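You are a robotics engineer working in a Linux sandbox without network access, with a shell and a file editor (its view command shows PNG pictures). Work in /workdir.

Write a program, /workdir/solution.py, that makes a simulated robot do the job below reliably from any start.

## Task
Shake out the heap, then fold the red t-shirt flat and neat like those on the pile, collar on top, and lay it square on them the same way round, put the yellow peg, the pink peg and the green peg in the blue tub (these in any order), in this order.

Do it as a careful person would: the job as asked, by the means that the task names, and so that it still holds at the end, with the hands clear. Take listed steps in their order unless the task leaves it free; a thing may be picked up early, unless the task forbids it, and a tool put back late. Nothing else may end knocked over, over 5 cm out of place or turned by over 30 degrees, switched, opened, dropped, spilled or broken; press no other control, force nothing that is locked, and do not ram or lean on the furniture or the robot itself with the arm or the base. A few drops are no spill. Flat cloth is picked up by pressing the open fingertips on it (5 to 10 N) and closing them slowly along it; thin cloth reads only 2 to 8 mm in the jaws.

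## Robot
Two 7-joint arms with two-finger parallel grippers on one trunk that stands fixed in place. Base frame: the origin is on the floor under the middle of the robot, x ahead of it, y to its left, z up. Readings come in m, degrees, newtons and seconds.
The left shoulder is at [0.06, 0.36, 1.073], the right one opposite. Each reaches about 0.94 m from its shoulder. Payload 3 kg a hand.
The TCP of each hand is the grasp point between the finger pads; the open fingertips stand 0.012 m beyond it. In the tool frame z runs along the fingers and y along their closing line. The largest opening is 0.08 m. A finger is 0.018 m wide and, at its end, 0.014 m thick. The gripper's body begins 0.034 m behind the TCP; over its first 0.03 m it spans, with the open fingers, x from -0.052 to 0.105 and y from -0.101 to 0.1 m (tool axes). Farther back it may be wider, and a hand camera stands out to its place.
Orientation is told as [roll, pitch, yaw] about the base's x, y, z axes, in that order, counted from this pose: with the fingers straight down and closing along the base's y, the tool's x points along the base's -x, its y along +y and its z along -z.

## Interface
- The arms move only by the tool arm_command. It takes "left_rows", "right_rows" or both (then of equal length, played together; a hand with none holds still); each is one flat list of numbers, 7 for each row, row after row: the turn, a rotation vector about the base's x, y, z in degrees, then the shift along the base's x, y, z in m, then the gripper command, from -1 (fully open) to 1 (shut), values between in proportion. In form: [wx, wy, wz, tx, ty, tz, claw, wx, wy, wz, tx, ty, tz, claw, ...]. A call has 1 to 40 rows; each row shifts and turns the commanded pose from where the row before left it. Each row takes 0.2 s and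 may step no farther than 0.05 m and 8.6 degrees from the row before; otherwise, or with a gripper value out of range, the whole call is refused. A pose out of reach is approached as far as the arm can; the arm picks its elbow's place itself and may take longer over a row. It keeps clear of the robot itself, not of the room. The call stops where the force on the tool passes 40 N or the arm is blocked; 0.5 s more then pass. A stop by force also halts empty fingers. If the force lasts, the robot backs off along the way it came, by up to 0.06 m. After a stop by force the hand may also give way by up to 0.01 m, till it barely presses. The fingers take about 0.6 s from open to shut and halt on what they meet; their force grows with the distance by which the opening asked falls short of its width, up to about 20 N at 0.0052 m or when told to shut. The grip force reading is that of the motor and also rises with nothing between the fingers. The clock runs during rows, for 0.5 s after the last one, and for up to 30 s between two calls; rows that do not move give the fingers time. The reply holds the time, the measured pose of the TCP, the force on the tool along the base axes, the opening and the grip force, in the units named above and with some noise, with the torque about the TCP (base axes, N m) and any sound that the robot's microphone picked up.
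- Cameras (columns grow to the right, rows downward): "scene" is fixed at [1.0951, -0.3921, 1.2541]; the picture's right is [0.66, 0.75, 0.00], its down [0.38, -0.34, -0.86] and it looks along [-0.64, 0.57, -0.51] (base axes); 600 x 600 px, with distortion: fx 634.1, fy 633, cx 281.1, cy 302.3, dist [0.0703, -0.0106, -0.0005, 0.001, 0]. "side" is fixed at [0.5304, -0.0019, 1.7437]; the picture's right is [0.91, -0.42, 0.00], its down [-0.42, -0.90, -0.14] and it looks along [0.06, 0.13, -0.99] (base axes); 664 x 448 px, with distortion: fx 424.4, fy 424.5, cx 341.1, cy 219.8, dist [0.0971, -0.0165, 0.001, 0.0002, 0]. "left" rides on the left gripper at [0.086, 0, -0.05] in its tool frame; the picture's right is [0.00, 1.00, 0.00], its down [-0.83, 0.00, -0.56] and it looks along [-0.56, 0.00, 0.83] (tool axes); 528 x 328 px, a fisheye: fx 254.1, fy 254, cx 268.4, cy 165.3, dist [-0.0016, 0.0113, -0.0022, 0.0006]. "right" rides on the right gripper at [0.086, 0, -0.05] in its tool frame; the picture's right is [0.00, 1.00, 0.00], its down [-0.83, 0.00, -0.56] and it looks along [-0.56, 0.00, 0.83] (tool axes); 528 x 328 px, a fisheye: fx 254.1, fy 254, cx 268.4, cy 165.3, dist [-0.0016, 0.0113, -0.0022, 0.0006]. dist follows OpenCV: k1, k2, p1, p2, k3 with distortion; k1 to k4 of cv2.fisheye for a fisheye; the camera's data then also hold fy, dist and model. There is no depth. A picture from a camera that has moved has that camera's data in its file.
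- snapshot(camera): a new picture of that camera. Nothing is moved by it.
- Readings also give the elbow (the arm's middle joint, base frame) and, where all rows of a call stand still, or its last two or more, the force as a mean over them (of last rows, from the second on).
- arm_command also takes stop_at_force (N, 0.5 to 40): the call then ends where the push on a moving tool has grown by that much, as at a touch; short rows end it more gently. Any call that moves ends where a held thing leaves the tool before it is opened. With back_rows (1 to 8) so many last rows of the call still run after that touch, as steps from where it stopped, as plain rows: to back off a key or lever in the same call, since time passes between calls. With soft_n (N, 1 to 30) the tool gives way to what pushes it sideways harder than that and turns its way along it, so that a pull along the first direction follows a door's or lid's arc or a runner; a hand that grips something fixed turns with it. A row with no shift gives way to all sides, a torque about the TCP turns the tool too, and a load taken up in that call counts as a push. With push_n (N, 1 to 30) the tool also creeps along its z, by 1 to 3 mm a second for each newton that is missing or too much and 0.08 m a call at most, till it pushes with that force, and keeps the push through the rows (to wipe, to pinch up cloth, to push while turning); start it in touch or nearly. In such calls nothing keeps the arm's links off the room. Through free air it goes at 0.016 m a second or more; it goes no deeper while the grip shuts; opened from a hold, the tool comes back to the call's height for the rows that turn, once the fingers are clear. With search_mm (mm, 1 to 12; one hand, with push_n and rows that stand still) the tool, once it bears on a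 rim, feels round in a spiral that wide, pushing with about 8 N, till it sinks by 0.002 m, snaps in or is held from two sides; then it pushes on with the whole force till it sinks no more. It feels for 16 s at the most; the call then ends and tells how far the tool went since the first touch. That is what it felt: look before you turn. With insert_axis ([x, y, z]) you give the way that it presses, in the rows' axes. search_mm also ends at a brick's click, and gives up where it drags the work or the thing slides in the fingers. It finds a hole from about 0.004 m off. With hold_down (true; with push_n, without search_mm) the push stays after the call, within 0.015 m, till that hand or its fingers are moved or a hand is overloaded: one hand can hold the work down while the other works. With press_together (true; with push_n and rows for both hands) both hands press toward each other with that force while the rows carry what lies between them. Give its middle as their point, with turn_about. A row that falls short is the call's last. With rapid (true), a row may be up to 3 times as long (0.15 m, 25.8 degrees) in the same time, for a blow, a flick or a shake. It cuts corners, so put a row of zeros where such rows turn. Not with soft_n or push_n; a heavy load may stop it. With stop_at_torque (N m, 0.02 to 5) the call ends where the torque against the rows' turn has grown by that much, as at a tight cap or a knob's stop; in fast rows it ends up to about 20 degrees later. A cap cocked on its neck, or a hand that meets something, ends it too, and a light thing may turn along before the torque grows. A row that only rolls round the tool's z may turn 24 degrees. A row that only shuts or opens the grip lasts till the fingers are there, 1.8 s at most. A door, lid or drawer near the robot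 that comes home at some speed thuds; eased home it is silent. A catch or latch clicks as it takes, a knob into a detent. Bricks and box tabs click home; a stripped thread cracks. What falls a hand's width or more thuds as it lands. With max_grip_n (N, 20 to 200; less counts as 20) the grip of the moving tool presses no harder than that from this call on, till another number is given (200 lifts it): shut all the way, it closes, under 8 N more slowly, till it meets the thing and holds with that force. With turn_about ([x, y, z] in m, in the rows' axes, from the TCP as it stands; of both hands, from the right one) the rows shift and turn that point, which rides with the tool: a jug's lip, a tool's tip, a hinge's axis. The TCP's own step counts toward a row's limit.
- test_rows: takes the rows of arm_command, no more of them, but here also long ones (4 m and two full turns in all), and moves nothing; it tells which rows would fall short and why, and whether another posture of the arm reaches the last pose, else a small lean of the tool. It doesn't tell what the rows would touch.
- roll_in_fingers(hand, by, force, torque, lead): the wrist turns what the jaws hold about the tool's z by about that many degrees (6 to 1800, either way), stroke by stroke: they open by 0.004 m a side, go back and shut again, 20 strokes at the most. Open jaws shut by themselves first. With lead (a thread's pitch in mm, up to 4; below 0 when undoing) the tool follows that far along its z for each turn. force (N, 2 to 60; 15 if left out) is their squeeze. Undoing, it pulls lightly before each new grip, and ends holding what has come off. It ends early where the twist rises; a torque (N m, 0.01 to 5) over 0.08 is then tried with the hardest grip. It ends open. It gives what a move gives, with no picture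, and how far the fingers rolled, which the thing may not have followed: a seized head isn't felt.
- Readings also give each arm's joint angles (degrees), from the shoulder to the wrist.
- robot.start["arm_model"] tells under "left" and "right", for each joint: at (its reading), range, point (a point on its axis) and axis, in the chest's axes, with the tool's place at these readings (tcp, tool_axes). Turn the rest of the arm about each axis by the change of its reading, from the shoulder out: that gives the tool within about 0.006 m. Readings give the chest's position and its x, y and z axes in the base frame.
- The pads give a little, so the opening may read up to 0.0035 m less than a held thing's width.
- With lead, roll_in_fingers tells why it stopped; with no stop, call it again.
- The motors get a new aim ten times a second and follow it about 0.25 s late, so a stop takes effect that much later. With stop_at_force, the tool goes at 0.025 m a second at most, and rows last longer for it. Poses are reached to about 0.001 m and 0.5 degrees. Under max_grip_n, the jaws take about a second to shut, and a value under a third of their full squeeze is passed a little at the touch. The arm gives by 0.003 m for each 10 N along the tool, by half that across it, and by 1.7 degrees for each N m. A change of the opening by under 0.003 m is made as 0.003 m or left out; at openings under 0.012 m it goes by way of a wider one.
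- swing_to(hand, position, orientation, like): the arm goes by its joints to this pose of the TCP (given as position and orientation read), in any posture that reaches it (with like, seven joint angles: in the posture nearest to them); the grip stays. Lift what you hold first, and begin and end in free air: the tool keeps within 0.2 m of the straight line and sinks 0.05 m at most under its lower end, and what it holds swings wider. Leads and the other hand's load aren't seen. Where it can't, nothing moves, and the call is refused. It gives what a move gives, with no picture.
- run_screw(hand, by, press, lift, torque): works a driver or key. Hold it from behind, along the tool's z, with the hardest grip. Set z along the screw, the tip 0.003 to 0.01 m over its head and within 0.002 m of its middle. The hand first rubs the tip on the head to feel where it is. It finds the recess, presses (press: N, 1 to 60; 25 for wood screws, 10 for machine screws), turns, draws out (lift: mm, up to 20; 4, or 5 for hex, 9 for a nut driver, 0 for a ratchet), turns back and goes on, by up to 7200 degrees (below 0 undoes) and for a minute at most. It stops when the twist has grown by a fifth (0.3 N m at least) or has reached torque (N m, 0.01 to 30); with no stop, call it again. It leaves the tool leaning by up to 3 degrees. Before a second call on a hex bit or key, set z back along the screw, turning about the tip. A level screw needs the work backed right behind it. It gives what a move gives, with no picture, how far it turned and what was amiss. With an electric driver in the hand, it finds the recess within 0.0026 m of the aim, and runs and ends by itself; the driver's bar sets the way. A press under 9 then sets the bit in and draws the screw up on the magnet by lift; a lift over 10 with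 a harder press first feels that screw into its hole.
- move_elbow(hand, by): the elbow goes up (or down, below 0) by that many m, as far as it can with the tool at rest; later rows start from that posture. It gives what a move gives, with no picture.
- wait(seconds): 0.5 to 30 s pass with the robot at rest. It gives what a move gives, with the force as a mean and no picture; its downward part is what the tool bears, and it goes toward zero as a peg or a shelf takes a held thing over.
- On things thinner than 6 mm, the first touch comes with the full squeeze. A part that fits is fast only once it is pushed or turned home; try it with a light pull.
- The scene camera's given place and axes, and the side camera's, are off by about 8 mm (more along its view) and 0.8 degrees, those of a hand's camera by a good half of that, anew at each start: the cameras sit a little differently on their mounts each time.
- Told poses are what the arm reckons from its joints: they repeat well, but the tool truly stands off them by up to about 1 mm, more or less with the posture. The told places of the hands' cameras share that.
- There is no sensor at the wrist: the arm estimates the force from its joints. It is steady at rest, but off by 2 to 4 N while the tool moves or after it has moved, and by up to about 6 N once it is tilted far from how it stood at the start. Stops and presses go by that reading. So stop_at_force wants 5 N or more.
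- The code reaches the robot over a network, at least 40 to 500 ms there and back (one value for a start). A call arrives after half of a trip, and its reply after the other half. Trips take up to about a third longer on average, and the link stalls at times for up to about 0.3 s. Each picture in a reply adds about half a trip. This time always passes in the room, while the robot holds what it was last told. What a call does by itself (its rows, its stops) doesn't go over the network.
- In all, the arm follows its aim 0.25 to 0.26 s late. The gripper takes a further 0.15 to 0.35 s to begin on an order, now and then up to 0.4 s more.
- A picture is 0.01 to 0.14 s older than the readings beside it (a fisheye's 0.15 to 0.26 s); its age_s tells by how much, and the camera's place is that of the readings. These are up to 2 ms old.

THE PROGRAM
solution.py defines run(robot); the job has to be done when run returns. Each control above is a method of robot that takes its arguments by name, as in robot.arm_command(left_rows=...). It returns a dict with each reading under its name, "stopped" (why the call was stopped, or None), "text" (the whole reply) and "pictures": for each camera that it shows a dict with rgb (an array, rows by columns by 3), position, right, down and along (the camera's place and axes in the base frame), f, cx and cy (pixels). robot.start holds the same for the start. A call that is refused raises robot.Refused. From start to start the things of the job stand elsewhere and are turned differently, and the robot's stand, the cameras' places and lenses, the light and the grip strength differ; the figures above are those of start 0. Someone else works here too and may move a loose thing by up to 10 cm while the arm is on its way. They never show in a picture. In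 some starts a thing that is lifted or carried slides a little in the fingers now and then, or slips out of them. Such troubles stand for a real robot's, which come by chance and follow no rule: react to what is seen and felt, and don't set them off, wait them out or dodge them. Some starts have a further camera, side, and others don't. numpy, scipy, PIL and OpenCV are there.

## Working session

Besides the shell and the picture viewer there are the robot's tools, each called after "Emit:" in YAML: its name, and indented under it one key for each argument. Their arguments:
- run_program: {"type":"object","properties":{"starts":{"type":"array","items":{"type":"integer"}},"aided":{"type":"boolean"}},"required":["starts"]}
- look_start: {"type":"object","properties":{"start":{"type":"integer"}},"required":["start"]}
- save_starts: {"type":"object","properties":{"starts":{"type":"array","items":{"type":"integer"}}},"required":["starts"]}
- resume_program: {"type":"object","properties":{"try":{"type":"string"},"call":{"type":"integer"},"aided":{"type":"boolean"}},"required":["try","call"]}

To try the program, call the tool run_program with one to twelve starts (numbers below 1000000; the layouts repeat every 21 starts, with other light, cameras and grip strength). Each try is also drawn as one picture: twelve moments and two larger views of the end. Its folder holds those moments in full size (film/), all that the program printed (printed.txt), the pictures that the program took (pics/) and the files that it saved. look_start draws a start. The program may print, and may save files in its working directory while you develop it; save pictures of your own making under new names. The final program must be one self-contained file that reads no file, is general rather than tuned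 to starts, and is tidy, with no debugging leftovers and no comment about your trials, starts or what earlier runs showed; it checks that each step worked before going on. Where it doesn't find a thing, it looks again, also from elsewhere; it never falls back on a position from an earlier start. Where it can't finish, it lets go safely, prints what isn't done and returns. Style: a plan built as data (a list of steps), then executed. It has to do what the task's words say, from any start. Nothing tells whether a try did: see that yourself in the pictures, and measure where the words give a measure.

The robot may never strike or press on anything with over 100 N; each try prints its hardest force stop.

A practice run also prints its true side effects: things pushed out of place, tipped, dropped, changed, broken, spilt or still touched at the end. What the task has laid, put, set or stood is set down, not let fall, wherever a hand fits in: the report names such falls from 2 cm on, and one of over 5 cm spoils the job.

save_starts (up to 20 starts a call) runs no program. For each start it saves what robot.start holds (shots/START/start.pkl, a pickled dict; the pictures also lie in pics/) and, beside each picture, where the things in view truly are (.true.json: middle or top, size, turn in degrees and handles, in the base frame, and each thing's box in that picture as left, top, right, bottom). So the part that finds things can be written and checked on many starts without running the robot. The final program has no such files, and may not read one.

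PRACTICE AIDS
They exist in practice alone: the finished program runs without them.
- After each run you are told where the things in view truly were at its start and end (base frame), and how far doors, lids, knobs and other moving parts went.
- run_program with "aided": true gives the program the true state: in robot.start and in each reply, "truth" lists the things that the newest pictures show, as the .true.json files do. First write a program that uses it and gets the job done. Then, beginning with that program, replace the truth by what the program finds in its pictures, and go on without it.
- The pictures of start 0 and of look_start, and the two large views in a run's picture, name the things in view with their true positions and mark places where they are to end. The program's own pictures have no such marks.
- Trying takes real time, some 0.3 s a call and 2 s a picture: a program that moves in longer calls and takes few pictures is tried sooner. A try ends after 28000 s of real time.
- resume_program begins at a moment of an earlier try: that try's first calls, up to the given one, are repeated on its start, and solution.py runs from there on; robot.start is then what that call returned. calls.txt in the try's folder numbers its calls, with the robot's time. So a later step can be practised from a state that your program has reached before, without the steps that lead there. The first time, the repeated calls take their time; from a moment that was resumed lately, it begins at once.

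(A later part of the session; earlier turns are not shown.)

```bash
cd /workdir; cat src/g_pile.py src/h_pegs.py
```

```text
# ---------------------------------------------------------------------- pile
# The pile stands beyond the right hand's reach, and a folded shirt keeps its shape only in two
# hands. So the pile is drawn nearer to take the shirt, and then pushed back to its place.
# A place of the pile is [x, y, heading of its collars].

PUSH_LEAN = 22                   # keeps the hand off the shirt, and the fingertips low on the bottom one
PUSH_STEP = 0.02
# The direction of a push is counted from that heading; offset is to the left of the pile's middle, and lean outward.
Push = collections.namedtuple("Push", "hand side offset gap lean", defaults=[FULL_GAP, 0.0])
PUSHES = [Push("left", 0, 0.0), Push("left", 0, -0.03), Push("right", 0, 0.0),
          Push("left", -90, -0.085, 0.0, 6.0), Push("left", -90, -0.085, 0.0, 16.0),
          *(Push(hand, 90, offset) for hand in HANDS for offset in (0.0, 0.02, 0.038))]
NEW_PUSH = 0.012                 # the cost of setting a hand to the pile; all costs are like metres off home
GYRATION = (PILE_SIZE ** 2).sum() / 12
FARTHEST = 0.9                   # from its shoulder, a hand still lays a packet down


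def pile_map(at):
    return polygon(rim_points(at, PILE_SIZE))


def bare_pile_in(station, views):
    """The place of the pile with nothing on it, or None."""
    mask = largest(opened(footprint(views, station.top + 0.028, station.top + 0.04, lambda view: view.colour("green")), 0.02))
    if not 0.7 < area(mask) / PILE_SIZE.prod() < 1.2:
        return None
    centre, angle, _ = rectangle(mask, 0.0 if station.pile is None else station.pile[2])
    return np.append(centre + 0.005 * towards(angle), angle)


def top_shirt_in(station, views):
    """The place of the red shirt on the pile, or None."""
    mask = shirt_map(views, station.top + PILE_HEIGHT + 0.018)
    if not 0.7 < area(mask) / PILE_SIZE.prod() < 1.4:
        return None
    centre, angle, _ = rectangle(mask, station.pile[2])
    return np.append(centre, angle)


def find_pile(station, near):
    """Look for the tub with the pegs beside it, and for the pile; chart them."""
    stacked = station.under_shirt is not None
    station.arms.move({"right": station.aside("right")}, gaps=dict.fromkeys(HANDS, FULL_GAP))
    look_for(station, "left", lambda views: tub_in(station, views), "tub",
             (station.edge + 0.16, station.lane[1] + 0.07), yaw=0.0, height=0.42)
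    station.unchart("low things")
    station.chart("pegs", pegs_in(station, station.views, PEGS), PEG_HEIGHT)
    finder = top_shirt_in if stacked else bare_pile_in
    station.pile = look_for(station, "left", lambda views: finder(station, views), "pile", near, yaw=0.0, height=0.38)
    if stacked:
        station.pile += station.under_shirt
    note('PILE', station.pile, truth('folded green t-shirt', station), truth('folded blue t-shirt', station))  #dev
    station.chart("pile", pile_map(station.pile), STACK_HEIGHT if stacked else PILE_HEIGHT)


def room_for_pile(station, *left_out):
    """A map of the distance from all else on the table."""
    return signed_distance(np.any([mask for name, (mask, _) in station.things.items() if name not in ("pile", *left_out)], axis=0))


def crowding(room, at):
    """A cost for the pile's being too near other things at these places."""
    near = np.maximum(0.012 - sample(room, rim_points(at, PILE_SIZE)).min(axis=-1), 0.0)
    return near + 50 * near ** 2


def from_home(station, at):
    """A cost for the pile's being left at these places."""
    away, turned = np.linalg.norm(at[..., :2] - station.home[:2], axis=-1), np.abs(at[..., 2] - station.home[2])
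    return away + 5 * np.maximum(away - 0.025, 0) + 0.0005 * turned + 0.008 * np.maximum(turned - 17, 0)


def push_poses(station, push, at):
    """The poses with both fingertips against the pile at these places."""
    onward, across = towards(at[..., 2] + push.side), towards(at[..., 2] + push.side + 90)
    cos, sin = towards(PUSH_LEAN)
    xy = at[..., :2] + across * push.offset - onward * (PILE_SIZE[abs(push.side) // 90] / 2 + 0.006 + TIP * sin)
    yaw = at[..., 2] + push.side - 180 * (push.hand == "left" and push.side == 90)
    z = station.top + 0.003 + TIP * cos + 0.009 * sin + 0.014 * np.radians(push.lean)
    return pose(xy, z, yaw, onward * PUSH_LEAN + towards(at[..., 2]) * push.lean)


def pushed(push, at):
    """The places that one step of a push can lead to, with its force anywhere between the fingertips."""
    turns = np.degrees(-(push.offset + np.linspace(-0.35, 0.35, 5) * push.gap) * PUSH_STEP / GYRATION)
    shifts = PUSH_STEP * towards(at[..., 2:] + push.side + turns / 2)
    return at[..., None, :] + np.insert(shifts, 2, turns, axis=-1)


class WaysHome:
    """For a grid of places of the pile, what it costs to push it home from there."""

    SPACING = np.array([0.01, 0.0125, 4.0])

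    def __init__(self, station):
        heights = station.heights_without("pile", "packet")
        self.station, self.heights = station, (heights, cv2.erode(heights, disc(0.008)))
        self.corner = np.array([station.edge + 0.15, min(station.mid, 0.0) - 0.06, -40.0])
        ticks = map(np.arange, self.corner, station.home + (0.05, 0.06, 20.0), self.SPACING)
        self.places = np.stack(np.meshgrid(*ticks, indexing="ij"), axis=-1)
        crowd = crowding(room_for_pile(station, "packet"), self.places)
        strains = {push: self.strain(push, self.places) + 0.5 * crowd for push in PUSHES}
        self.cost = from_home(station, self.places) + crowd
        self.with_hand = {push: self.cost + strains[push] for push in PUSHES}
        nexts = {push: pushed(push, self.places) for push in PUSHES}
        for _ in range(int(0.5 / PUSH_STEP)):
            for push in PUSHES:
                onward = self.onward(push, self.places, nexts[push]).min(axis=-1)
                self.with_hand[push] = strains[push] + np.minimum(self.cost, onward)
                self.cost = np.minimum(self.cost, self.with_hand[push] + NEW_PUSH)

    def value(self, table, at):
        return ndimage.map_coordinates(table, np.moveaxis((at - self.corner) / self.SPACING, -1, 0), order=1, cval=1.0)

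    def strain(self, push, at):
        """A cost for the hand's being hardly within reach, or too near other things."""
        poses = push_poses(self.station, push, at)
        short = np.maximum(0.004 - self.station.arms.limb(push.hand, poses)[2], 0.0)
        near, nearer = (~self.station.clears(poses, heights) for heights in self.heights)
        return np.minimum(200 * short ** 2, 0.3) + 0.01 * near + 0.2 * nearer

    def onward(self, push, at, nexts):
        return self.value(self.with_hand[push], nexts) + 0.0005 + 0.0002 * np.abs(nexts[..., 2] - at[..., 2:])

    def first_push(self, at):
        """The push to begin with and the places that it leads through, or None if none is worth its cost."""
        costs = {push: self.strain(push, at[None])[0] + self.onward(push, at, pushed(push, at)).min() for push in PUSHES}
        push, way = min(costs, key=costs.get), [at]
        if costs[push] + NEW_PUSH > from_home(self.station, at):
            return None
        while len(way) < 30:
            nexts = pushed(push, way[-1])
            onward = self.onward(push, way[-1], nexts)
            if len(way) > 1 and onward.min() > self.value(self.cost, way[-1][None])[0]:
                break
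            way.append(nexts[onward.argmin()])
        return push, np.array(way)


def stacking_place(station):
    """A place of the pile that both hands reach, and from near which it can be pushed home."""
    ways = WaysHome(station)
    at = ways.places
    far = at[..., :2] + PACKET_WAY[0][0] * towards(at[..., 2])
    farthest = np.max([np.linalg.norm(far + CLAMP_SPAN / 2 * towards(at[..., 2] + 90 * SIDE[h]) - station.arms.shoulder(h)[:2], axis=-1)
                       for h in HANDS], axis=0)
    costs = (ndimage.uniform_filter(ways.cost, 3) + 2 * crowding(room_for_pile(station), at) + 10 * np.maximum(farthest - FARTHEST, 0)
             + 0.0003 * np.abs(at[..., 2]) + (np.abs(at[..., 2]) > 22))
    note('SERIES', at.reshape(-1, 3)[costs.argmin()], [costs.min()], ways.cost.flat[costs.argmin()])  #dev
    return at.reshape(-1, 3)[costs.argmin()]


def drag_pile(station, goal):
    """Press both fingertips on the bare pile, and draw it round what is in the way."""
    arms, room, start = station.arms, room_for_pile(station), station.pile
    share = np.linspace(0, 1, 13)[:, None]
    bulges = np.array(list(itertools.product(np.arange(-0.08, 0.081, 0.01), np.arange(-0.08, 0.081, 0.02), (-12, -6, 0, 6, 12))))
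    ways = start + (goal - start) * share + 4 * share * (1 - share) * bulges[:, None]
    way = ways[np.argmin(crowding(room, ways).sum(axis=1) + np.abs(bulges) @ (0.08, 0.08, 0.0003))]
    note('DRAG', way[[0, 6, -1]], crowding(room, way).max())  #dev
    for lean in range(12, 25, 4):
        poses = pose(way[:, :2] - 0.045 * towards(way[:, 2]), station.top + PILE_HEIGHT + TIP, way[:, 2], lean * towards(way[:, 2]))
        if arms.reaches("left", poses, 0.005).all():
            break
    arms.move({"left": [shifted(poses[0], dz=0.08), shifted(poses[0], dz=0.012)]}, speed=(0.2, 0.08), gaps={"left": FULL_GAP})
    with contextlib.suppress(Trouble):
        arms.bear_down("left", 17)
        arms.move({"left": shifted(poses[1:], dz=arms.pose("left")[2] - poses[0, 2])}, speed=0.04, rest=1)
    end = arms.pose("left")
    station.pile = way[np.linalg.norm(poses[:, :2] - end[:2], axis=1).argmin()]
    arms.move({"left": shifted(end, dz=0.08)})


def fetch_pile(station):
    """Draw the pile past the tub, till both hands can lay the packet on it."""
    station.chart("packet", opened(station.shirt, 0.01), 0.035)
    find_pile(station, (station.edge + 0.35, station.lane[1] + 0.12) if station.pile is None else station.pile[:2])
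    if station.home is None:
        station.home = station.pile
    goal = stacking_place(station)
    for _ in range(7):
        off = station.pile - goal
        if np.hypot(*off[:2]) < 0.02 and abs(off[2]) < 5 and None not in packet_way(station, station.pile[:2], station.pile[2], PILE_HEIGHT):
            station.unchart("packet")
            return station.look()
        drag_pile(station, goal - np.append(0.008 * unit(off[:2]) + 0.005 * towards(goal[2]), 0.0))
        find_pile(station, station.pile[:2])
    raise Trouble("the pile can't be brought within reach")


def is_packet(station):
    """The packet's middle, heading, size and the level that it lies on, if it can come out neat on the pile; or None."""
    on_pile = station.pile is not None and station.shirt.any() and np.linalg.norm(middle(station.shirt) - station.pile[:2]) < 0.07
    shape = packet_shape(station, PILE_HEIGHT * on_pile, station.pile[2] if on_pile else 0.0, leeway=0.008)
    return shape and (*shape, PILE_HEIGHT * on_pile)


def packet_on_table(station):
    packet = is_packet(station)
    return packet and packet[-1] == 0


def stack(station):
    """Lift the packet by its fold and lay it on the pile."""
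    centre, collar, size, level = is_packet(station)
    at = station.pile
    way = packet_way(station, at[:2] + 0.006 * towards(at[2]), at[2], PILE_HEIGHT)
    lift_packet(station, centre - towards(collar) * (size[0] / 2 - 0.018), collar, level, 0.05, 4.0,
                (at[:2] + 0.06 * towards(at[2]), at[2], PILE_HEIGHT + 0.285))
    lay_packet(station, way)
    station.arms.move({"right": station.aside("right")}, gaps={"right": FULL_GAP})
    station.shirt = shirt_map(station.look_over("left", at[:2], 0.0, 0.4), station.top + PILE_HEIGHT + 0.018)
    shot(station, 'stacked')  #dev
    note('STACKED', at, _spy[0].truth.get('small red t-shirt'), truth('folded green t-shirt', station))  #dev
    shape = packet_shape(station, PILE_HEIGHT, at[2])
    if shape is None:
        raise Trouble("the shirt has lost its shape")
    own = (outline(opened(station.shirt, 0.01)) - at[:2]) @ turn(at[2])[:2, :2]
    edges = np.array([own.max(axis=0), -own.min(axis=0)]) - PILE_SIZE / 2
    note('EDGES', edges.ravel())  #dev
    if np.abs(edges).max() > 0.023 or abs(shape[1] - at[2]) > 12:
        raise Trouble("the shirt does not lie square on the pile")
    station.under_shirt = at - top_shirt_in(station, station.views)
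    station.chart("pile", pile_map(at), STACK_HEIGHT)


def push_pile(station, push, way):
    """Set a hand against the pile, and push it through these places."""
    arms, hand, poses = station.arms, push.hand, push_poses(station, push, way)
    note('SLIDE', hand, push.side, poses[0], poses[-1], 'goal', way[-1])  #dev
    before, after = (shifted(poses[k], *np.minimum(-0.02 * towards(way[k, 2] + push.side), (0, 1))) for k in (0, -1))
    if not (station.leaves_room(hand, before) and station.leaves_room(hand, after)):
        arms.move({OTHER[hand]: station.aside(OTHER[hand])})
    arms.move({hand: [shifted(before, dx=-0.03, dz=0.16), shifted(before, dz=0.08), shifted(before, dz=0.012), before]},
              speed=(0.22, 0.2, 0.1, 0.03), gaps={hand: push.gap})
    arms.move({hand: [*poses, after, shifted(after, dx=-0.02, dz=0.14)]}, speed=[0.055] * (len(way) + 1) + [0.15])
    station.pile = way[-1]


def return_pile(station):
    """Push the pile round the tub to where it stood."""
    for _ in range(7):
        find_pile(station, station.pile[:2])
        push = from_home(station, station.pile) > 2 * NEW_PUSH and WaysHome(station).first_push(station.pile)
        if not push:
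            break
        push_pile(station, *push)
    if np.linalg.norm(station.pile[:2] - station.home[:2]) > 0.046 or abs(station.pile[2] - station.home[2]) > 27:
        raise Trouble("the pile is not back in its place")


def clear_lane(station):
    """Get the shirt off the pile and the pile home, if it has been fetched, and chart the lane."""
    arms = station.arms
    if station.pile is not None and np.linalg.norm(station.pile[:2] - station.home[:2]) > 0.04:
        near_pile = station.shirt & grown(pile_map(station.pile), 0.02)
        if area(near_pile) > 0.0005:
            places = MAP_XY[opened(station.shirt, 0.015)]
            xy = places[np.linalg.norm(places - middle(station.shirt) + (0.03, 0.02), axis=1).argmin()]
            arms.move({"left": station.aside("left")})
            pinch_ends(station, {"right": (arms.leaning("right", xy, station.top + sample(station.heights, [xy])[0] + 0.025, 90.0), 90.0)}, 0.07)
            place = np.array([station.edge + 0.12, station.lane[0] + 0.13])
            arms.move({"right": [holding(station, "right", *way) for way in ((xy, 0.45), (place, 0.45), (place, 0.06))]}, speed=0.15)
            release(station, ["right"])
        return_pile(station)
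    station.find_lane()


# ---------------------------------------------------------------------- pegs

# Where each peg goes: how far aside of the tub's middle, and how much higher than it lay on the table.
PEGS = {"yellow": (0.019, 0.007), "pink": (-0.019, 0.007), "green": (0.0, 0.02)}
PEG_HEIGHT = 0.018
PEG_GAP = 0.04                   # the jaws' opening on the way down to a peg


def nearest_hand(station, xy):
    return min(HANDS, key=lambda h: np.linalg.norm(xy - station.arms.shoulder(h)[:2]))


def tub_in(station, views):
    """Middle and heading of the tub's long side, or None; charts it."""
    blue = footprint(views, station.top + 0.002, station.top + TUB_HEIGHT,
                     lambda view: ndimage.binary_fill_holes(view.colour("blue")))
    mask = largest(opened(blue, 0.025))
    if not 0.75 < area(mask) / TUB_SIZE.prod() < 1.25:
        return None
    centre, angle, size = rectangle(mask, 0.0)
    note('TUB', centre, angle, size, truth('blue tub', station))  #dev
    station.chart("tub", mask, TUB_HEIGHT)
    return centre, angle if size[0] > size[1] else angle + 90


def peg_in(station, views, colour):
    """The map of this peg, or None."""
    z = station.top + 0.6 * PEG_HEIGHT
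    cloth = grown(opened(common_part(views, z, lambda view: shirt_pixels(view) | view.colour("green")), 0.022), 0.025)
    mask = common_part(views, z, lambda view: view.colour(colour)) & (MAP_XY[..., 0] > station.edge - 0.03)
    found = [m for m in pieces(grown(mask, 0.004)) if 0.0008 < area(m) < 0.006 and cloth[m].mean() < 0.6]
    return max((m for m in found if 0.04 < rectangle(m, 0.0)[2].max() < 0.13), key=area, default=None)


def pegs_in(station, views, colours):
    """The map of those of these pegs that show."""
    pegs = [peg_in(station, views, colour) for colour in colours]
    return np.any([np.zeros(MAP_XY.shape[:2], bool), *(peg for peg in pegs if peg is not None)], axis=0)


def look_for(station, hand, finder, what, near, yaw=None, height=0.33):
    """Look at a place, then from other sides of it, till the finder gives something."""
    for *shift, higher in ((0, 0, 0), (0, 0.12, 0.1), (0, -0.15, 0.1), (0.1, 0, 0.1)):
        found = finder(station.look_over(hand, np.add(near, shift), -90 * SIDE[hand] if yaw is None else yaw, height + higher))
        if found is not None:
            return found
    raise Trouble(f"the {what} is not to be seen")


def peg_grasp(station, hand, peg):
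    """The pose and the opening that take a peg across its middle, or as near to that as its neighbours allow."""
    centre, axis, _ = rectangle(peg, long_axis(peg))
    room = signed_distance((station.heights > 0) & ~grown(peg, 0.004))
    options = []
    for along in (0.0, -0.01, 0.01, -0.02, 0.02, -0.028, 0.028):
        xy = centre + along * towards(axis)
        for cost, p in station.grasp_poses(hand, xy, station.top + TIP + 0.005, axis, 60, 16):
            askew = abs(wrap(p[3] - axis, period=180)) / 45
            gap = PEG_GAP + 0.02 * askew ** 2
            fingers = xy + np.outer((-1, 1), towards(p[3] + 90)) * (gap / 2 + 0.007)
            crowding = max(0.0, 0.016 - sample(room, fingers).min())
            options.append((cost + (30 + 60 * askew) * abs(along) + 200 * crowding + askew ** 2, p, gap))
    if not options:
        raise Trouble("no hand fits round the peg")
    return min(options, key=lambda option: option[0])[1:]


def pick_peg(station, hand, colour, peg):
    """Take the peg, aiming again from close above it; returns the pose and how far off its middle that is."""
    arms, top = station.arms, station.top
    station.chart("pegs", pegs_in(station, station.views, set(PEGS) - {colour}), PEG_HEIGHT)
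    p, gap = peg_grasp(station, hand, peg)
    for _ in range(3):
        arms.move({hand: at_height(p, top + 0.14)}, rest=1)
        station.views = [station.view(hand)]
        dump('hover', station)  #dev
        peg = peg_in(station, station.views, colour)
        if peg is None:
            raise Trouble("it has gone from where it lay")
        aimed, (p, gap) = p, peg_grasp(station, hand, peg)
        if np.linalg.norm(p[:2] - aimed[:2]) < 0.015:
            break
    arms.move({hand: [at_height(p, top + 0.11), shifted(p, dz=0.025)]}, gaps={hand: gap}, speed=0.12)
    if arms.feel(hand, p) > 0.006:
        raise Trouble("the fingers met something on the way down")
    arms.jaws({hand: 0.0})
    if arms.opening(hand) < 0.006:
        raise Trouble("the fingers closed on nothing")
    return p, (p[:2] - rectangle(peg, 0.0)[0]) @ towards(p[3])


def peg_release(station, hand, grasp, off_middle, tub, spot):
    """The pose that sets the held peg down in the tub: across it, unless the pile keeps the hand too high that way."""
    arms, (centre, angle) = station.arms, tub

    def lowest(yaw, aside, rise):
        p = pose(centre + aside * towards(yaw + 90) + off_middle * towards(yaw), grasp[2] + rise, yaw,
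                 turn(yaw - grasp[3])[:2, :2] @ grasp[4:])
        while not station.clears(p):
            p[2] += 0.002
        return p

    yaws = arms.unwound(hand, centre, wrap(angle + 90, -90 * SIDE[hand], 180) + SIDE[hand] * np.arange(0, 91, 15))
    yaw = min(yaws, key=lambda yaw: max(lowest(yaw, *other)[2] for other in PEGS.values())
              + (not arms.reaches(hand, lowest(yaw, *spot))))
    return lowest(yaw, *spot)


def lower_peg(station, hand, grasp, p):
    """Carry the held peg from the pose of its grasp to that of its release."""
    arms, top = station.arms, station.top
    way = [at_height(grasp, top + 0.09), at_height(p, top + 0.09), at_height(p, top + 0.073)]
    arms.move({hand: way}, speed=0.12)
    if arms.opening(hand) < 0.006:
        raise Trouble("it slipped out of the fingers")
    if arms.feel(hand, p) > 0.028:
        arms.move({hand: [way[1], way[0], shifted(grasp, dz=0.004)]}, speed=0.1)
        raise Trouble("it met the tub's rim")
    arms.jaws({hand: arms.opening(hand) + 0.009})


def shows_in_tub(station, tub, colour):
    inside = (np.abs((MAP_XY - tub[0]) @ turn(tub[1])[:2, :2]) < TUB_SIZE / 2 - 0.004).all(axis=-1)
    return area(inside & common_part(station.views, station.top + 0.025, lambda view: view.colour(colour))) > 0.0001


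def put_peg(station, colour):
    arms = station.arms
    tub = np.array([station.edge + 0.12, station.lane[1] + 0.08]), 0.0
    hand = nearest_hand(station, tub[0])
    arms.move({OTHER[hand]: station.aside(OTHER[hand]), hand: at_height(arms.pose(hand), station.top + 0.33)},
              gaps={hand: FULL_GAP})
    for _ in range(7):
        tub = look_for(station, hand, lambda views: tub_in(station, views), "tub", tub[0] + (0.0, 0.05))
        peg = peg_in(station, station.views, colour)
        if shows_in_tub(station, tub, colour) and (peg is None or np.linalg.norm(middle(peg) - tub[0]) < 0.05):
            return
        if peg is None:
            peg = look_for(station, hand, lambda views: peg_in(station, views, colour), colour + " peg", tub[0] + (0.0, 0.15))
        note('PEG', colour, rectangle(peg, long_axis(peg)), truth(colour + ' peg', station))  #dev
        if np.linalg.norm(middle(peg) - tub[0]) < 0.045:
            return
        try:
            grasp, off_middle = pick_peg(station, hand, colour, peg)
            lower_peg(station, hand, grasp, peg_release(station, hand, grasp, off_middle, tub, PEGS[colour]))
        except Trouble as trouble:
            print(f"The {colour} peg needs another go: {trouble}")
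            arms.jaws({hand: min(arms.opening(hand) + 0.012, FULL_GAP)})
        arms.move({hand: at_height(arms.pose(hand), station.top + 0.12)})
        arms.gap[hand] = FULL_GAP
    raise Trouble(f"the {colour} peg is not in the tub")
```

Emit:
run_program:
  starts: [72]

```text
start 72: the program ran to its end; ended at 3 s after 3 calls; force stops 0; side effects: none; picture: runs/050_start72/film.png
truly, at the start (base frame, m): small red t-shirt middle [0.536, -0.549, 0.772], its own corners (two of the hem, then the upper outer ends) [[0.595, -0.601, 0.741], [0.538, -0.557, 0.741], [0.57, -0.445, 0.741], [0.52, -0.642, 0.741]], the middle of its top edge [0.492, -0.474, 0.745], 20% lying open; yellow peg middle [0.719, -0.091, 0.749], turned -122.0 degrees; peg tub top [0.666, -0.24, 0.744], turned -145.0 degrees; pink peg middle [0.784, -0.109, 0.749], turned -138.0 degrees; green peg middle [0.786, -0.166, 0.749], turned -136.0 degrees; blue tub middle [0.666, -0.24, 0.765], turned -145.0 degrees
truly, at the end (base frame, m): small red t-shirt middle [0.536, -0.549, 0.772], its own corners (two of the hem, then the upper outer ends) [[0.595, -0.601, 0.741], [0.538, -0.557, 0.741], [0.57, -0.445, 0.741], [0.52, -0.642, 0.741]], the middle of its top edge [0.492, -0.474, 0.745], 20% lying open; yellow peg middle [0.719, -0.091, 0.749], turned -122.0 degrees; peg tub top [0.666, -0.24, 0.744], turned -145.0 degrees; pink peg middle [0.784, -0.109, 0.749], turned -138.0 degrees; green peg middle [0.786, -0.166, 0.749], turned -136.0 degrees
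Setback at 'find the table and the heap': the table stands too far from the left arm to fold with both hands
Not done: find the table and the heap; shake out the heap; lay a shoulder of the shirt bare; spread the shirt out; smooth it with its chest up; fold its sides under; fold it in half; bring the pile within reach; lay the shirt on the pile; slide the pile back to its place; put the yellow peg in the tub; put the pink peg in the tub; put the green peg in the tub
```

```bash
cd /workdir; cp solution.py old/solution_050.py; cp -r src old/src_050
```

```text
(no output)
```

Emit:
run_program:
  starts: [95,96,97,98,99,100,101,102,103,104,105,106]

```text
start 95: the program ran to its end; ended at 538 s after 210 calls; force stops 1, the hardest at 40 N; side effects: none; picture: runs/051_start95/film.png
truly, at the start (base frame, m): small red t-shirt middle [0.77, -0.113, 0.775], its own corners (two of the hem, then the upper outer ends) [[0.763, -0.157, 0.741], [0.743, -0.107, 0.742], [0.761, 0.002, 0.741], [0.828, -0.153, 0.741]], the middle of its top edge [0.771, -0.084, 0.796], 18% lying open; yellow peg middle [0.547, 0.441, 0.749], turned 102.0 degrees; peg tub top [0.607, 0.237, 0.744], turned -88.0 degrees; pink peg middle [0.626, 0.406, 0.749], turned -75.0 degrees; green peg middle [0.678, 0.394, 0.749], turned -85.0 degrees; blue tub middle [0.607, 0.237, 0.765], turned -88.0 degrees
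truly, at the end (base frame, m): small red t-shirt middle [0.833, 0.201, 0.795], its own corners (two of the hem, then the upper outer ends) [[0.94, 0.228, 0.796], [0.903, 0.153, 0.785], [0.879, 0.227, 0.791], [0.858, 0.139, 0.796]], the middle of its top edge [0.947, 0.164, 0.783], 28% lying open; yellow peg middle [0.629, 0.249, 0.753], turned 124.0 degrees; peg tub top [0.607, 0.237, 0.744], turned -88.0 degrees; pink peg middle [0.588, 0.229, 0.753], turned -71.0 degrees; green peg middle [0.613, 0.241, 0.752], turned -63.0 degrees; blue tub middle [0.607, 0.237, 0.765], turned -88.0 degrees; washing basket middle [0.768, -0.492, 0.785], turned -1.0 degrees
Done.

start 96: the program ran to its end; ended at 832 s after 356 calls; force stops 1, the hardest at 40 N; side effects: none; picture: runs/051_start96/film.png
truly, at the start (base frame, m): small red t-shirt middle [0.767, -0.11, 0.772], its own corners (two of the hem, then the upper outer ends) [[0.846, -0.105, 0.741], [0.774, -0.114, 0.741], [0.718, -0.011, 0.741], [0.822, -0.186, 0.741]], the middle of its top edge [0.683, -0.087, 0.745], 20% lying open; yellow peg middle [0.57, 0.39, 0.749], turned -90.0 degrees; peg tub top [0.605, 0.229, 0.744], turned -87.0 degrees; pink peg middle [0.63, 0.398, 0.749], turned -69.0 degrees; green peg middle [0.706, 0.404, 0.749], turned -97.0 degrees; blue tub middle [0.605, 0.229, 0.765], turned -87.0 degrees
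truly, at the end (base frame, m): small red t-shirt middle [0.848, 0.211, 0.795], its own corners (two of the hem, then the upper outer ends) [[0.916, 0.231, 0.796], [0.921, 0.16, 0.789], [0.893, 0.211, 0.799], [0.92, 0.17, 0.799]], the middle of its top edge [0.965, 0.188, 0.778], 28% lying open; yellow peg middle [0.618, 0.246, 0.753], turned -48.0 degrees; peg tub top [0.605, 0.229, 0.744], turned -87.0 degrees; pink peg middle [0.588, 0.213, 0.753], turned -42.0 degrees; green peg middle [0.603, 0.229, 0.753], turned -47.0 degrees; blue tub middle [0.605, 0.229, 0.765], turned -87.0 degrees; washing basket middle [0.766, -0.468, 0.785], turned -6.0 degrees
Setback at 'lay a shoulder of the shirt bare': stopped in row 13 (left hand): the force on the tool passed its limit at 40 N (the readings are from after the stop); the commanded pose is now the measured one
Setback at 'spread the shirt out': the shirt does not lie as this step needs
Done.

start 97: the program ran to its end; ended at 493 s after 225 calls; force stops 0; side effects: none; picture: runs/051_start97/film.png
truly, at the start (base frame, m): small red t-shirt middle [0.77, -0.013, 0.775], its own corners (two of the hem, then the upper outer ends) [[0.763, -0.057, 0.741], [0.743, -0.007, 0.742], [0.76, 0.103, 0.741], [0.828, -0.053, 0.741]], the middle of its top edge [0.771, 0.017, 0.796], 18% lying open; yellow peg middle [0.577, 0.486, 0.749], turned -77.0 degrees; peg tub top [0.611, 0.286, 0.744], turned -83.0 degrees; pink peg middle [0.642, 0.46, 0.749], turned -91.0 degrees; green peg middle [0.702, 0.451, 0.749], turned -101.0 degrees; blue tub middle [0.611, 0.286, 0.765], turned -83.0 degrees
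truly, at the end (base frame, m): small red t-shirt middle [0.876, 0.374, 0.796], its own corners (two of the hem, then the upper outer ends) [[0.953, 0.434, 0.786], [0.946, 0.345, 0.785], [0.914, 0.404, 0.786], [0.914, 0.318, 0.806]], the middle of its top edge [0.998, 0.364, 0.777], 28% lying open; yellow peg middle [0.634, 0.29, 0.753], turned -88.0 degrees; peg tub top [0.611, 0.286, 0.744], turned -83.0 degrees; pink peg middle [0.588, 0.286, 0.753], turned -81.0 degrees; green peg middle [0.606, 0.298, 0.752], turned -85.0 degrees; blue tub middle [0.611, 0.286, 0.765], turned -83.0 degrees; washing basket middle [0.816, -0.424, 0.785], turned 1.0 degrees
Done.

start 98: the program ran to its end; ended at 656 s after 351 calls; force stops 0; side effects: none; picture: runs/051_start98/film.png
truly, at the start (base frame, m): small red t-shirt middle [0.77, -0.113, 0.775], its own corners (two of the hem, then the upper outer ends) [[0.763, -0.157, 0.741], [0.743, -0.107, 0.742], [0.76, 0.003, 0.741], [0.828, -0.153, 0.741]], the middle of its top edge [0.771, -0.083, 0.796], 18% lying open; yellow peg middle [0.563, 0.424, 0.749], turned 124.0 degrees; peg tub top [0.633, 0.235, 0.744], turned -113.0 degrees; pink peg middle [0.635, 0.413, 0.749], turned -82.0 degrees; green peg middle [0.687, 0.401, 0.749], turned -86.0 degrees; blue tub middle [0.633, 0.235, 0.765], turned -113.0 degrees
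truly, at the end (base frame, m): small red t-shirt middle [0.881, 0.256, 0.795], its own corners (two of the hem, then the upper outer ends) [[0.959, 0.284, 0.798], [0.925, 0.201, 0.786], [0.941, 0.266, 0.787], [0.921, 0.197, 0.799]], the middle of its top edge [0.999, 0.213, 0.772], 30% lying open; yellow peg middle [0.645, 0.247, 0.753], turned 130.0 degrees; peg tub top [0.632, 0.235, 0.744], turned -113.0 degrees; pink peg middle [0.615, 0.223, 0.753], turned -48.0 degrees; green peg middle [0.627, 0.237, 0.753], turned -56.0 degrees; blue tub middle [0.632, 0.235, 0.765], turned -113.0 degrees; washing basket middle [0.763, -0.465, 0.785], turned 5.0 degrees
The green peg needs another go: no hand fits round the peg
The green peg needs another go: no hand fits round the peg
The green peg needs another go: no hand fits round the peg
The green peg needs another go: no hand fits round the peg
The green peg needs another go: no hand fits round the peg
The green peg needs another go: no hand fits round the peg
The green peg needs another go: no hand fits round the peg
Setback at 'put the green peg in the tub': the green peg is not in the tub
The green peg needs another go: no hand fits round the peg
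The green peg needs another go: no hand fits round the peg
The green peg needs another go: no hand fits round the peg
The green peg needs another go: no hand fits round the peg
The green peg needs another go: no hand fits round the peg
The green peg needs another go: no hand fits round the peg
The green peg needs another go: no hand fits round the peg
Setback at 'put the green peg in the tub': the green peg is not in the tub
The green peg needs another go: no hand fits round the peg
The green peg needs another go: no hand fits round the peg
The green peg needs another go: no hand fits round the peg
Done.

start 99: the program ran to its end; ended at 575 s after 253 calls; force stops 0; side effects: none; picture: runs/051_start99/film.png
truly, at the start (base frame, m): small red t-shirt middle [0.773, 0.059, 0.772], its own corners (two of the hem, then the upper outer ends) [[0.694, 0.055, 0.741], [0.766, 0.064, 0.741], [0.822, -0.039, 0.741], [0.718, 0.136, 0.741]], the middle of its top edge [0.857, 0.037, 0.745], 21% lying open; yellow peg middle [0.55, 0.538, 0.749], turned -135.0 degrees; peg tub top [0.621, 0.331, 0.744], turned -85.0 degrees; pink peg middle [0.632, 0.492, 0.749], turned -108.0 degrees; green peg middle [0.685, 0.522, 0.749], turned -86.0 degrees; blue tub middle [0.621, 0.331, 0.765], turned -85.0 degrees
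truly, at the end (base frame, m): small red t-shirt middle [0.891, 0.345, 0.797], its own corners (two of the hem, then the upper outer ends) [[0.992, 0.355, 0.787], [0.948, 0.289, 0.786], [0.928, 0.35, 0.792], [0.932, 0.288, 0.807]], the middle of its top edge [1.0, 0.304, 0.779], 27% lying open; yellow peg middle [0.642, 0.333, 0.753], turned -84.0 degrees; peg tub top [0.621, 0.331, 0.744], turned -85.0 degrees; pink peg middle [0.605, 0.326, 0.753], turned -67.0 degrees; green peg middle [0.622, 0.334, 0.753], turned -79.0 degrees; blue tub middle [0.621, 0.331, 0.765], turned -85.0 degrees; washing basket middle [0.791, -0.319, 0.785], turned 15.0 degrees
The green peg needs another go: no hand fits round the peg
Done.

start 100: the program ran to its end; ended at 3 s after 3 calls; force stops 0; side effects: none; picture: runs/051_start100/film.png
truly, at the start (base frame, m): small red t-shirt middle [0.536, -0.549, 0.772], its own corners (two of the hem, then the upper outer ends) [[0.595, -0.601, 0.741], [0.538, -0.557, 0.741], [0.57, -0.445, 0.741], [0.52, -0.642, 0.741]], the middle of its top edge [0.492, -0.474, 0.745], 20% lying open; yellow peg middle [0.744, -0.042, 0.749], turned -4.0 degrees; peg tub top [0.661, -0.197, 0.744], turned -128.0 degrees; pink peg middle [0.795, -0.095, 0.749], turned -135.0 degrees; green peg middle [0.819, -0.157, 0.749], turned -134.0 degrees; washing basket middle [0.281, -0.793, 0.785], turned -55.0 degrees
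truly, at the end (base frame, m): small red t-shirt middle [0.536, -0.549, 0.772], its own corners (two of the hem, then the upper outer ends) [[0.595, -0.601, 0.741], [0.538, -0.557, 0.741], [0.57, -0.445, 0.741], [0.52, -0.642, 0.741]], the middle of its top edge [0.492, -0.474, 0.745], 20% lying open; yellow peg middle [0.744, -0.042, 0.749], turned -4.0 degrees; peg tub top [0.661, -0.197, 0.744], turned -128.0 degrees; pink peg middle [0.795, -0.095, 0.749], turned -135.0 degrees; green peg middle [0.819, -0.157, 0.749], turned -134.0 degrees
Setback at 'find the table and the heap': the table stands too far from the left arm to fold with both hands
Not done: find the table and the heap; shake out the heap; lay a shoulder of the shirt bare; spread the shirt out; smooth it with its chest up; fold its sides under; fold it in half; bring the pile within reach; lay the shirt on the pile; slide the pile back to its place; put the yellow peg in the tub; put the pink peg in the tub; put the green peg in the tub

start 101: the program ran to its end; ended at 568 s after 233 calls; force stops 1, the hardest at 40 N; side effects: none; picture: runs/051_start101/film.png
truly, at the start (base frame, m): small red t-shirt middle [0.77, -0.013, 0.775], its own corners (two of the hem, then the upper outer ends) [[0.763, -0.057, 0.741], [0.743, -0.007, 0.742], [0.76, 0.103, 0.741], [0.828, -0.053, 0.741]], the middle of its top edge [0.771, 0.017, 0.796], 18% lying open; yellow peg middle [0.572, 0.502, 0.749], turned -94.0 degrees; peg tub top [0.62, 0.37, 0.744], turned -88.0 degrees; pink peg middle [0.63, 0.51, 0.749], turned -99.0 degrees; green peg middle [0.684, 0.504, 0.749], turned -100.0 degrees
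truly, at the end (base frame, m): small red t-shirt middle [0.848, 0.335, 0.795], its own corners (two of the hem, then the upper outer ends) [[0.922, 0.354, 0.793], [0.905, 0.274, 0.785], [0.9, 0.37, 0.801], [0.908, 0.283, 0.795]], the middle of its top edge [0.97, 0.305, 0.772], 29% lying open; yellow peg middle [0.637, 0.384, 0.753], turned -64.0 degrees; peg tub top [0.62, 0.37, 0.744], turned -88.0 degrees; pink peg middle [0.601, 0.363, 0.753], turned -52.0 degrees; green peg middle [0.619, 0.374, 0.753], turned -60.0 degrees; blue tub middle [0.62, 0.37, 0.765], turned -88.0 degrees; washing basket middle [0.754, -0.389, 0.785], turned 7.0 degrees
Done.

start 102: the program ran to its end; ended at 547 s after 248 calls; force stops 1, the hardest at 40 N; side effects: none; picture: runs/051_start102/film.png
truly, at the start (base frame, m): small red t-shirt middle [0.77, -0.113, 0.775], its own corners (two of the hem, then the upper outer ends) [[0.763, -0.157, 0.741], [0.743, -0.107, 0.742], [0.76, 0.003, 0.741], [0.828, -0.153, 0.741]], the middle of its top edge [0.771, -0.083, 0.796], 18% lying open; yellow peg middle [0.552, 0.373, 0.749], turned 74.0 degrees; peg tub top [0.616, 0.188, 0.744], turned -75.0 degrees; pink peg middle [0.614, 0.4, 0.749], turned -77.0 degrees; green peg middle [0.682, 0.353, 0.749], turned -86.0 degrees; blue tub middle [0.616, 0.188, 0.765], turned -75.0 degrees
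truly, at the end (base frame, m): small red t-shirt middle [0.881, 0.284, 0.797], its own corners (two of the hem, then the upper outer ends) [[0.961, 0.292, 0.791], [0.93, 0.243, 0.789], [0.904, 0.271, 0.794], [0.922, 0.22, 0.81]], the middle of its top edge [0.996, 0.24, 0.775], 28% lying open; yellow peg middle [0.634, 0.193, 0.753], turned 106.0 degrees; peg tub top [0.616, 0.188, 0.744], turned -75.0 degrees; pink peg middle [0.594, 0.183, 0.753], turned -71.0 degrees; green peg middle [0.614, 0.191, 0.753], turned -77.0 degrees; blue tub middle [0.616, 0.188, 0.765], turned -75.0 degrees; washing basket middle [0.733, -0.472, 0.785], turned -3.0 degrees
Done.

start 103: the program ran to its end; ended at 476 s after 222 calls; force stops 1, the hardest at 40 N; side effects: none; picture: runs/051_start103/film.png
truly, at the start (base frame, m): small red t-shirt middle [0.767, -0.01, 0.772], its own corners (two of the hem, then the upper outer ends) [[0.846, -0.005, 0.741], [0.774, -0.014, 0.741], [0.718, 0.089, 0.741], [0.822, -0.086, 0.741]], the middle of its top edge [0.683, 0.013, 0.745], 20% lying open; yellow peg middle [0.58, 0.504, 0.749], turned -101.0 degrees; peg tub top [0.645, 0.342, 0.744], turned -96.0 degrees; pink peg middle [0.63, 0.505, 0.749], turned -95.0 degrees; green peg middle [0.687, 0.482, 0.749], turned -74.0 degrees; blue tub middle [0.645, 0.342, 0.765], turned -96.0 degrees
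truly, at the end (base frame, m): small red t-shirt middle [0.867, 0.379, 0.795], its own corners (two of the hem, then the upper outer ends) [[0.946, 0.424, 0.785], [0.936, 0.325, 0.786], [0.901, 0.363, 0.787], [0.924, 0.325, 0.797]], the middle of its top edge [0.986, 0.353, 0.772], 29% lying open; yellow peg middle [0.651, 0.351, 0.753], turned -21.0 degrees; peg tub top [0.645, 0.334, 0.744], turned -98.0 degrees; pink peg middle [0.637, 0.32, 0.753], turned -21.0 degrees; green peg middle [0.643, 0.333, 0.771], turned -42.0 degrees; blue tub middle [0.645, 0.334, 0.765], turned -98.0 degrees; washing basket middle [0.797, -0.401, 0.785], turned 8.0 degrees
Done.

start 104: the program ran to its end; ended at 567 s after 250 calls; force stops 1, the hardest at 40 N; side effects: none; picture: runs/051_start104/film.png
truly, at the start (base frame, m): small red t-shirt middle [0.77, -0.087, 0.775], its own corners (two of the hem, then the upper outer ends) [[0.777, -0.044, 0.741], [0.797, -0.094, 0.742], [0.779, -0.203, 0.741], [0.712, -0.048, 0.741]], the middle of its top edge [0.769, -0.117, 0.797], 18% lying open; yellow peg middle [0.552, 0.438, 0.749], turned -94.0 degrees; peg tub top [0.609, 0.218, 0.744], turned -97.0 degrees; pink peg middle [0.636, 0.446, 0.749], turned 86.0 degrees; green peg middle [0.697, 0.41, 0.749], turned -88.0 degrees; blue tub middle [0.609, 0.218, 0.765], turned -97.0 degrees
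truly, at the end (base frame, m): small red t-shirt middle [0.831, 0.239, 0.796], its own corners (two of the hem, then the upper outer ends) [[0.921, 0.254, 0.783], [0.89, 0.196, 0.784], [0.886, 0.245, 0.788], [0.883, 0.177, 0.803]], the middle of its top edge [0.954, 0.221, 0.782], 28% lying open; yellow peg middle [0.62, 0.235, 0.753], turned -41.0 degrees; peg tub top [0.609, 0.218, 0.744], turned -97.0 degrees; pink peg middle [0.586, 0.204, 0.753], turned 127.0 degrees; green peg middle [0.608, 0.219, 0.752], turned -37.0 degrees; blue tub middle [0.609, 0.218, 0.765], turned -97.0 degrees; washing basket middle [0.761, -0.491, 0.785], turned -1.0 degrees
Done.

start 105: the program ran to its end; ended at 880 s after 334 calls; force stops 2, the hardest at 40 N; side effects: none; picture: runs/051_start105/film.png
truly, at the start (base frame, m): small red t-shirt middle [0.77, -0.113, 0.775], its own corners (two of the hem, then the upper outer ends) [[0.763, -0.157, 0.741], [0.743, -0.107, 0.742], [0.761, 0.002, 0.741], [0.828, -0.153, 0.741]], the middle of its top edge [0.771, -0.084, 0.796], 18% lying open; yellow peg middle [0.555, 0.381, 0.749], turned -144.0 degrees; peg tub top [0.643, 0.187, 0.744], turned -58.0 degrees; pink peg middle [0.641, 0.383, 0.749], turned -94.0 degrees; green peg middle [0.702, 0.365, 0.749], turned -90.0 degrees; blue tub middle [0.643, 0.187, 0.765], turned -58.0 degrees
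truly, at the end (base frame, m): small red t-shirt middle [0.865, 0.176, 0.797], its own corners (two of the hem, then the upper outer ends) [[0.928, 0.194, 0.783], [0.896, 0.118, 0.785], [0.895, 0.165, 0.783], [0.898, 0.117, 0.804]], the middle of its top edge [0.995, 0.15, 0.775], 29% lying open; yellow peg middle [0.655, 0.205, 0.753], turned -48.0 degrees; peg tub top [0.643, 0.187, 0.744], turned -58.0 degrees; pink peg middle [0.627, 0.171, 0.753], turned -38.0 degrees; green peg middle [0.638, 0.187, 0.753], turned -42.0 degrees; blue tub middle [0.643, 0.187, 0.765], turned -58.0 degrees; washing basket middle [0.791, -0.487, 0.785], turned -5.0 degrees
Done.

start 106: the program ran to its end; ended at 864 s after 361 calls; force stops 2, the hardest at 40 N; side effects: none; picture: runs/051_start106/film.png
truly, at the start (base frame, m): small red t-shirt middle [0.773, -0.041, 0.772], its own corners (two of the hem, then the upper outer ends) [[0.694, -0.045, 0.741], [0.766, -0.036, 0.741], [0.822, -0.139, 0.741], [0.718, 0.036, 0.741]], the middle of its top edge [0.857, -0.063, 0.745], 21% lying open; yellow peg middle [0.574, 0.437, 0.749], turned -91.0 degrees; peg tub top [0.632, 0.26, 0.744], turned -89.0 degrees; pink peg middle [0.634, 0.416, 0.749], turned -93.0 degrees; green peg middle [0.701, 0.436, 0.749], turned -104.0 degrees; blue tub middle [0.632, 0.26, 0.765], turned -89.0 degrees; folded green t-shirt middle [0.849, 0.23, 0.771], turned -86.0 degrees
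truly, at the end (base frame, m): small red t-shirt middle [0.843, 0.233, 0.796], its own corners (two of the hem, then the upper outer ends) [[0.945, 0.263, 0.789], [0.895, 0.204, 0.785], [0.878, 0.233, 0.793], [0.9, 0.171, 0.795]], the middle of its top edge [0.96, 0.182, 0.78], 29% lying open; yellow peg middle [0.646, 0.278, 0.753], turned -48.0 degrees; peg tub top [0.631, 0.263, 0.744], turned -88.0 degrees; pink peg middle [0.615, 0.248, 0.753], turned -47.0 degrees; green peg middle [0.631, 0.266, 0.752], turned -43.0 degrees; blue tub middle [0.631, 0.263, 0.765], turned -88.0 degrees; washing basket middle [0.777, -0.452, 0.785], turned -3.0 degrees
Setback at 'spread the shirt out': the shirt does not lie as this step needs
Done.
```

```bash
cd /workdir; ls runs/051_start97/film | head -30; ls runs/051_start97 | head; ls runs/051_start97/pics | wc -l; ls runs/051_start97/pics | tail -8; cat dev/lib.py | head -80
```

```text
00_0s.png
01_29s.png
02_52s.png
03_70s.png
04_99s.png
05_129s.png
06_165s.png
07_211s.png
08_266s.png
09_313s.png
10_401s.png
11_493s.png
calls.txt
film
film.png
pics
printed.txt
solution.py
110
247_left.json
247_left.png
257_left.json
257_left.png
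265_left.json
265_left.png
266_right.json
266_right.png
import pickle,glob,re,os,time
for _f in sorted(glob.glob('/workdir/src/[a-y]_*.py')): exec(compile(open(_f).read(),_f,'exec'))
np.set_printoptions(precision=3,suppress=True,linewidth=200)
def note(*a): pass
def dump(*a): pass
def truth(*a): pass
def shot(*a): pass
def load(f,frame=0):
    d=pickle.load(open(f,'rb')); vs=[]
    for p,c in zip(d['views'],d['clear']):
        v=View(p,d.get('frame',frame)); v.clear=np.unpackbits(c)[:v.clear.size].reshape(v.clear.shape)>0; vs.append(v)
    return vs,d['z']
class NoRobot:
    start={h+'_finger_gap':0.08 for h in HANDS}
def station_of(f):
    d=pickle.load(open(f,'rb')); st=Station(NoRobot()); st.views,z=load(f); st.top=z-0.006; st.edge=d.get('edge') or 0.512; st.lane=d.get('lane'); st.arms.frame=d.get('frame',0); st.truth=d.get('truth'); st.own=d.get('own')
    return st
def top(views,z):
    acc=np.zeros((*MAP_XY.shape[:2],3)); W=np.zeros(MAP_XY.shape[:2])+1e-9
    for v in views:
        rgb,c=v.from_above(z,v.picture['rgb'],v.clear); w=c/(np.linalg.norm(MAP_XY-v.position[:2],axis=2)**2+0.05)**6
        acc+=rgb*w[...,None]; W+=w
    return np.ascontiguousarray((acc/W[...,None]).astype(np.uint8)[...,::-1])
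def sheet(ims,cols,out='/workdir/dev/m.jpg'):
    ims=list(ims)
    while len(ims)%cols: ims.append(np.zeros_like(ims[0]))
    cv2.imwrite(out,np.vstack([np.hstack(ims[i:i+cols]) for i in range(0,len(ims),cols)]))
```

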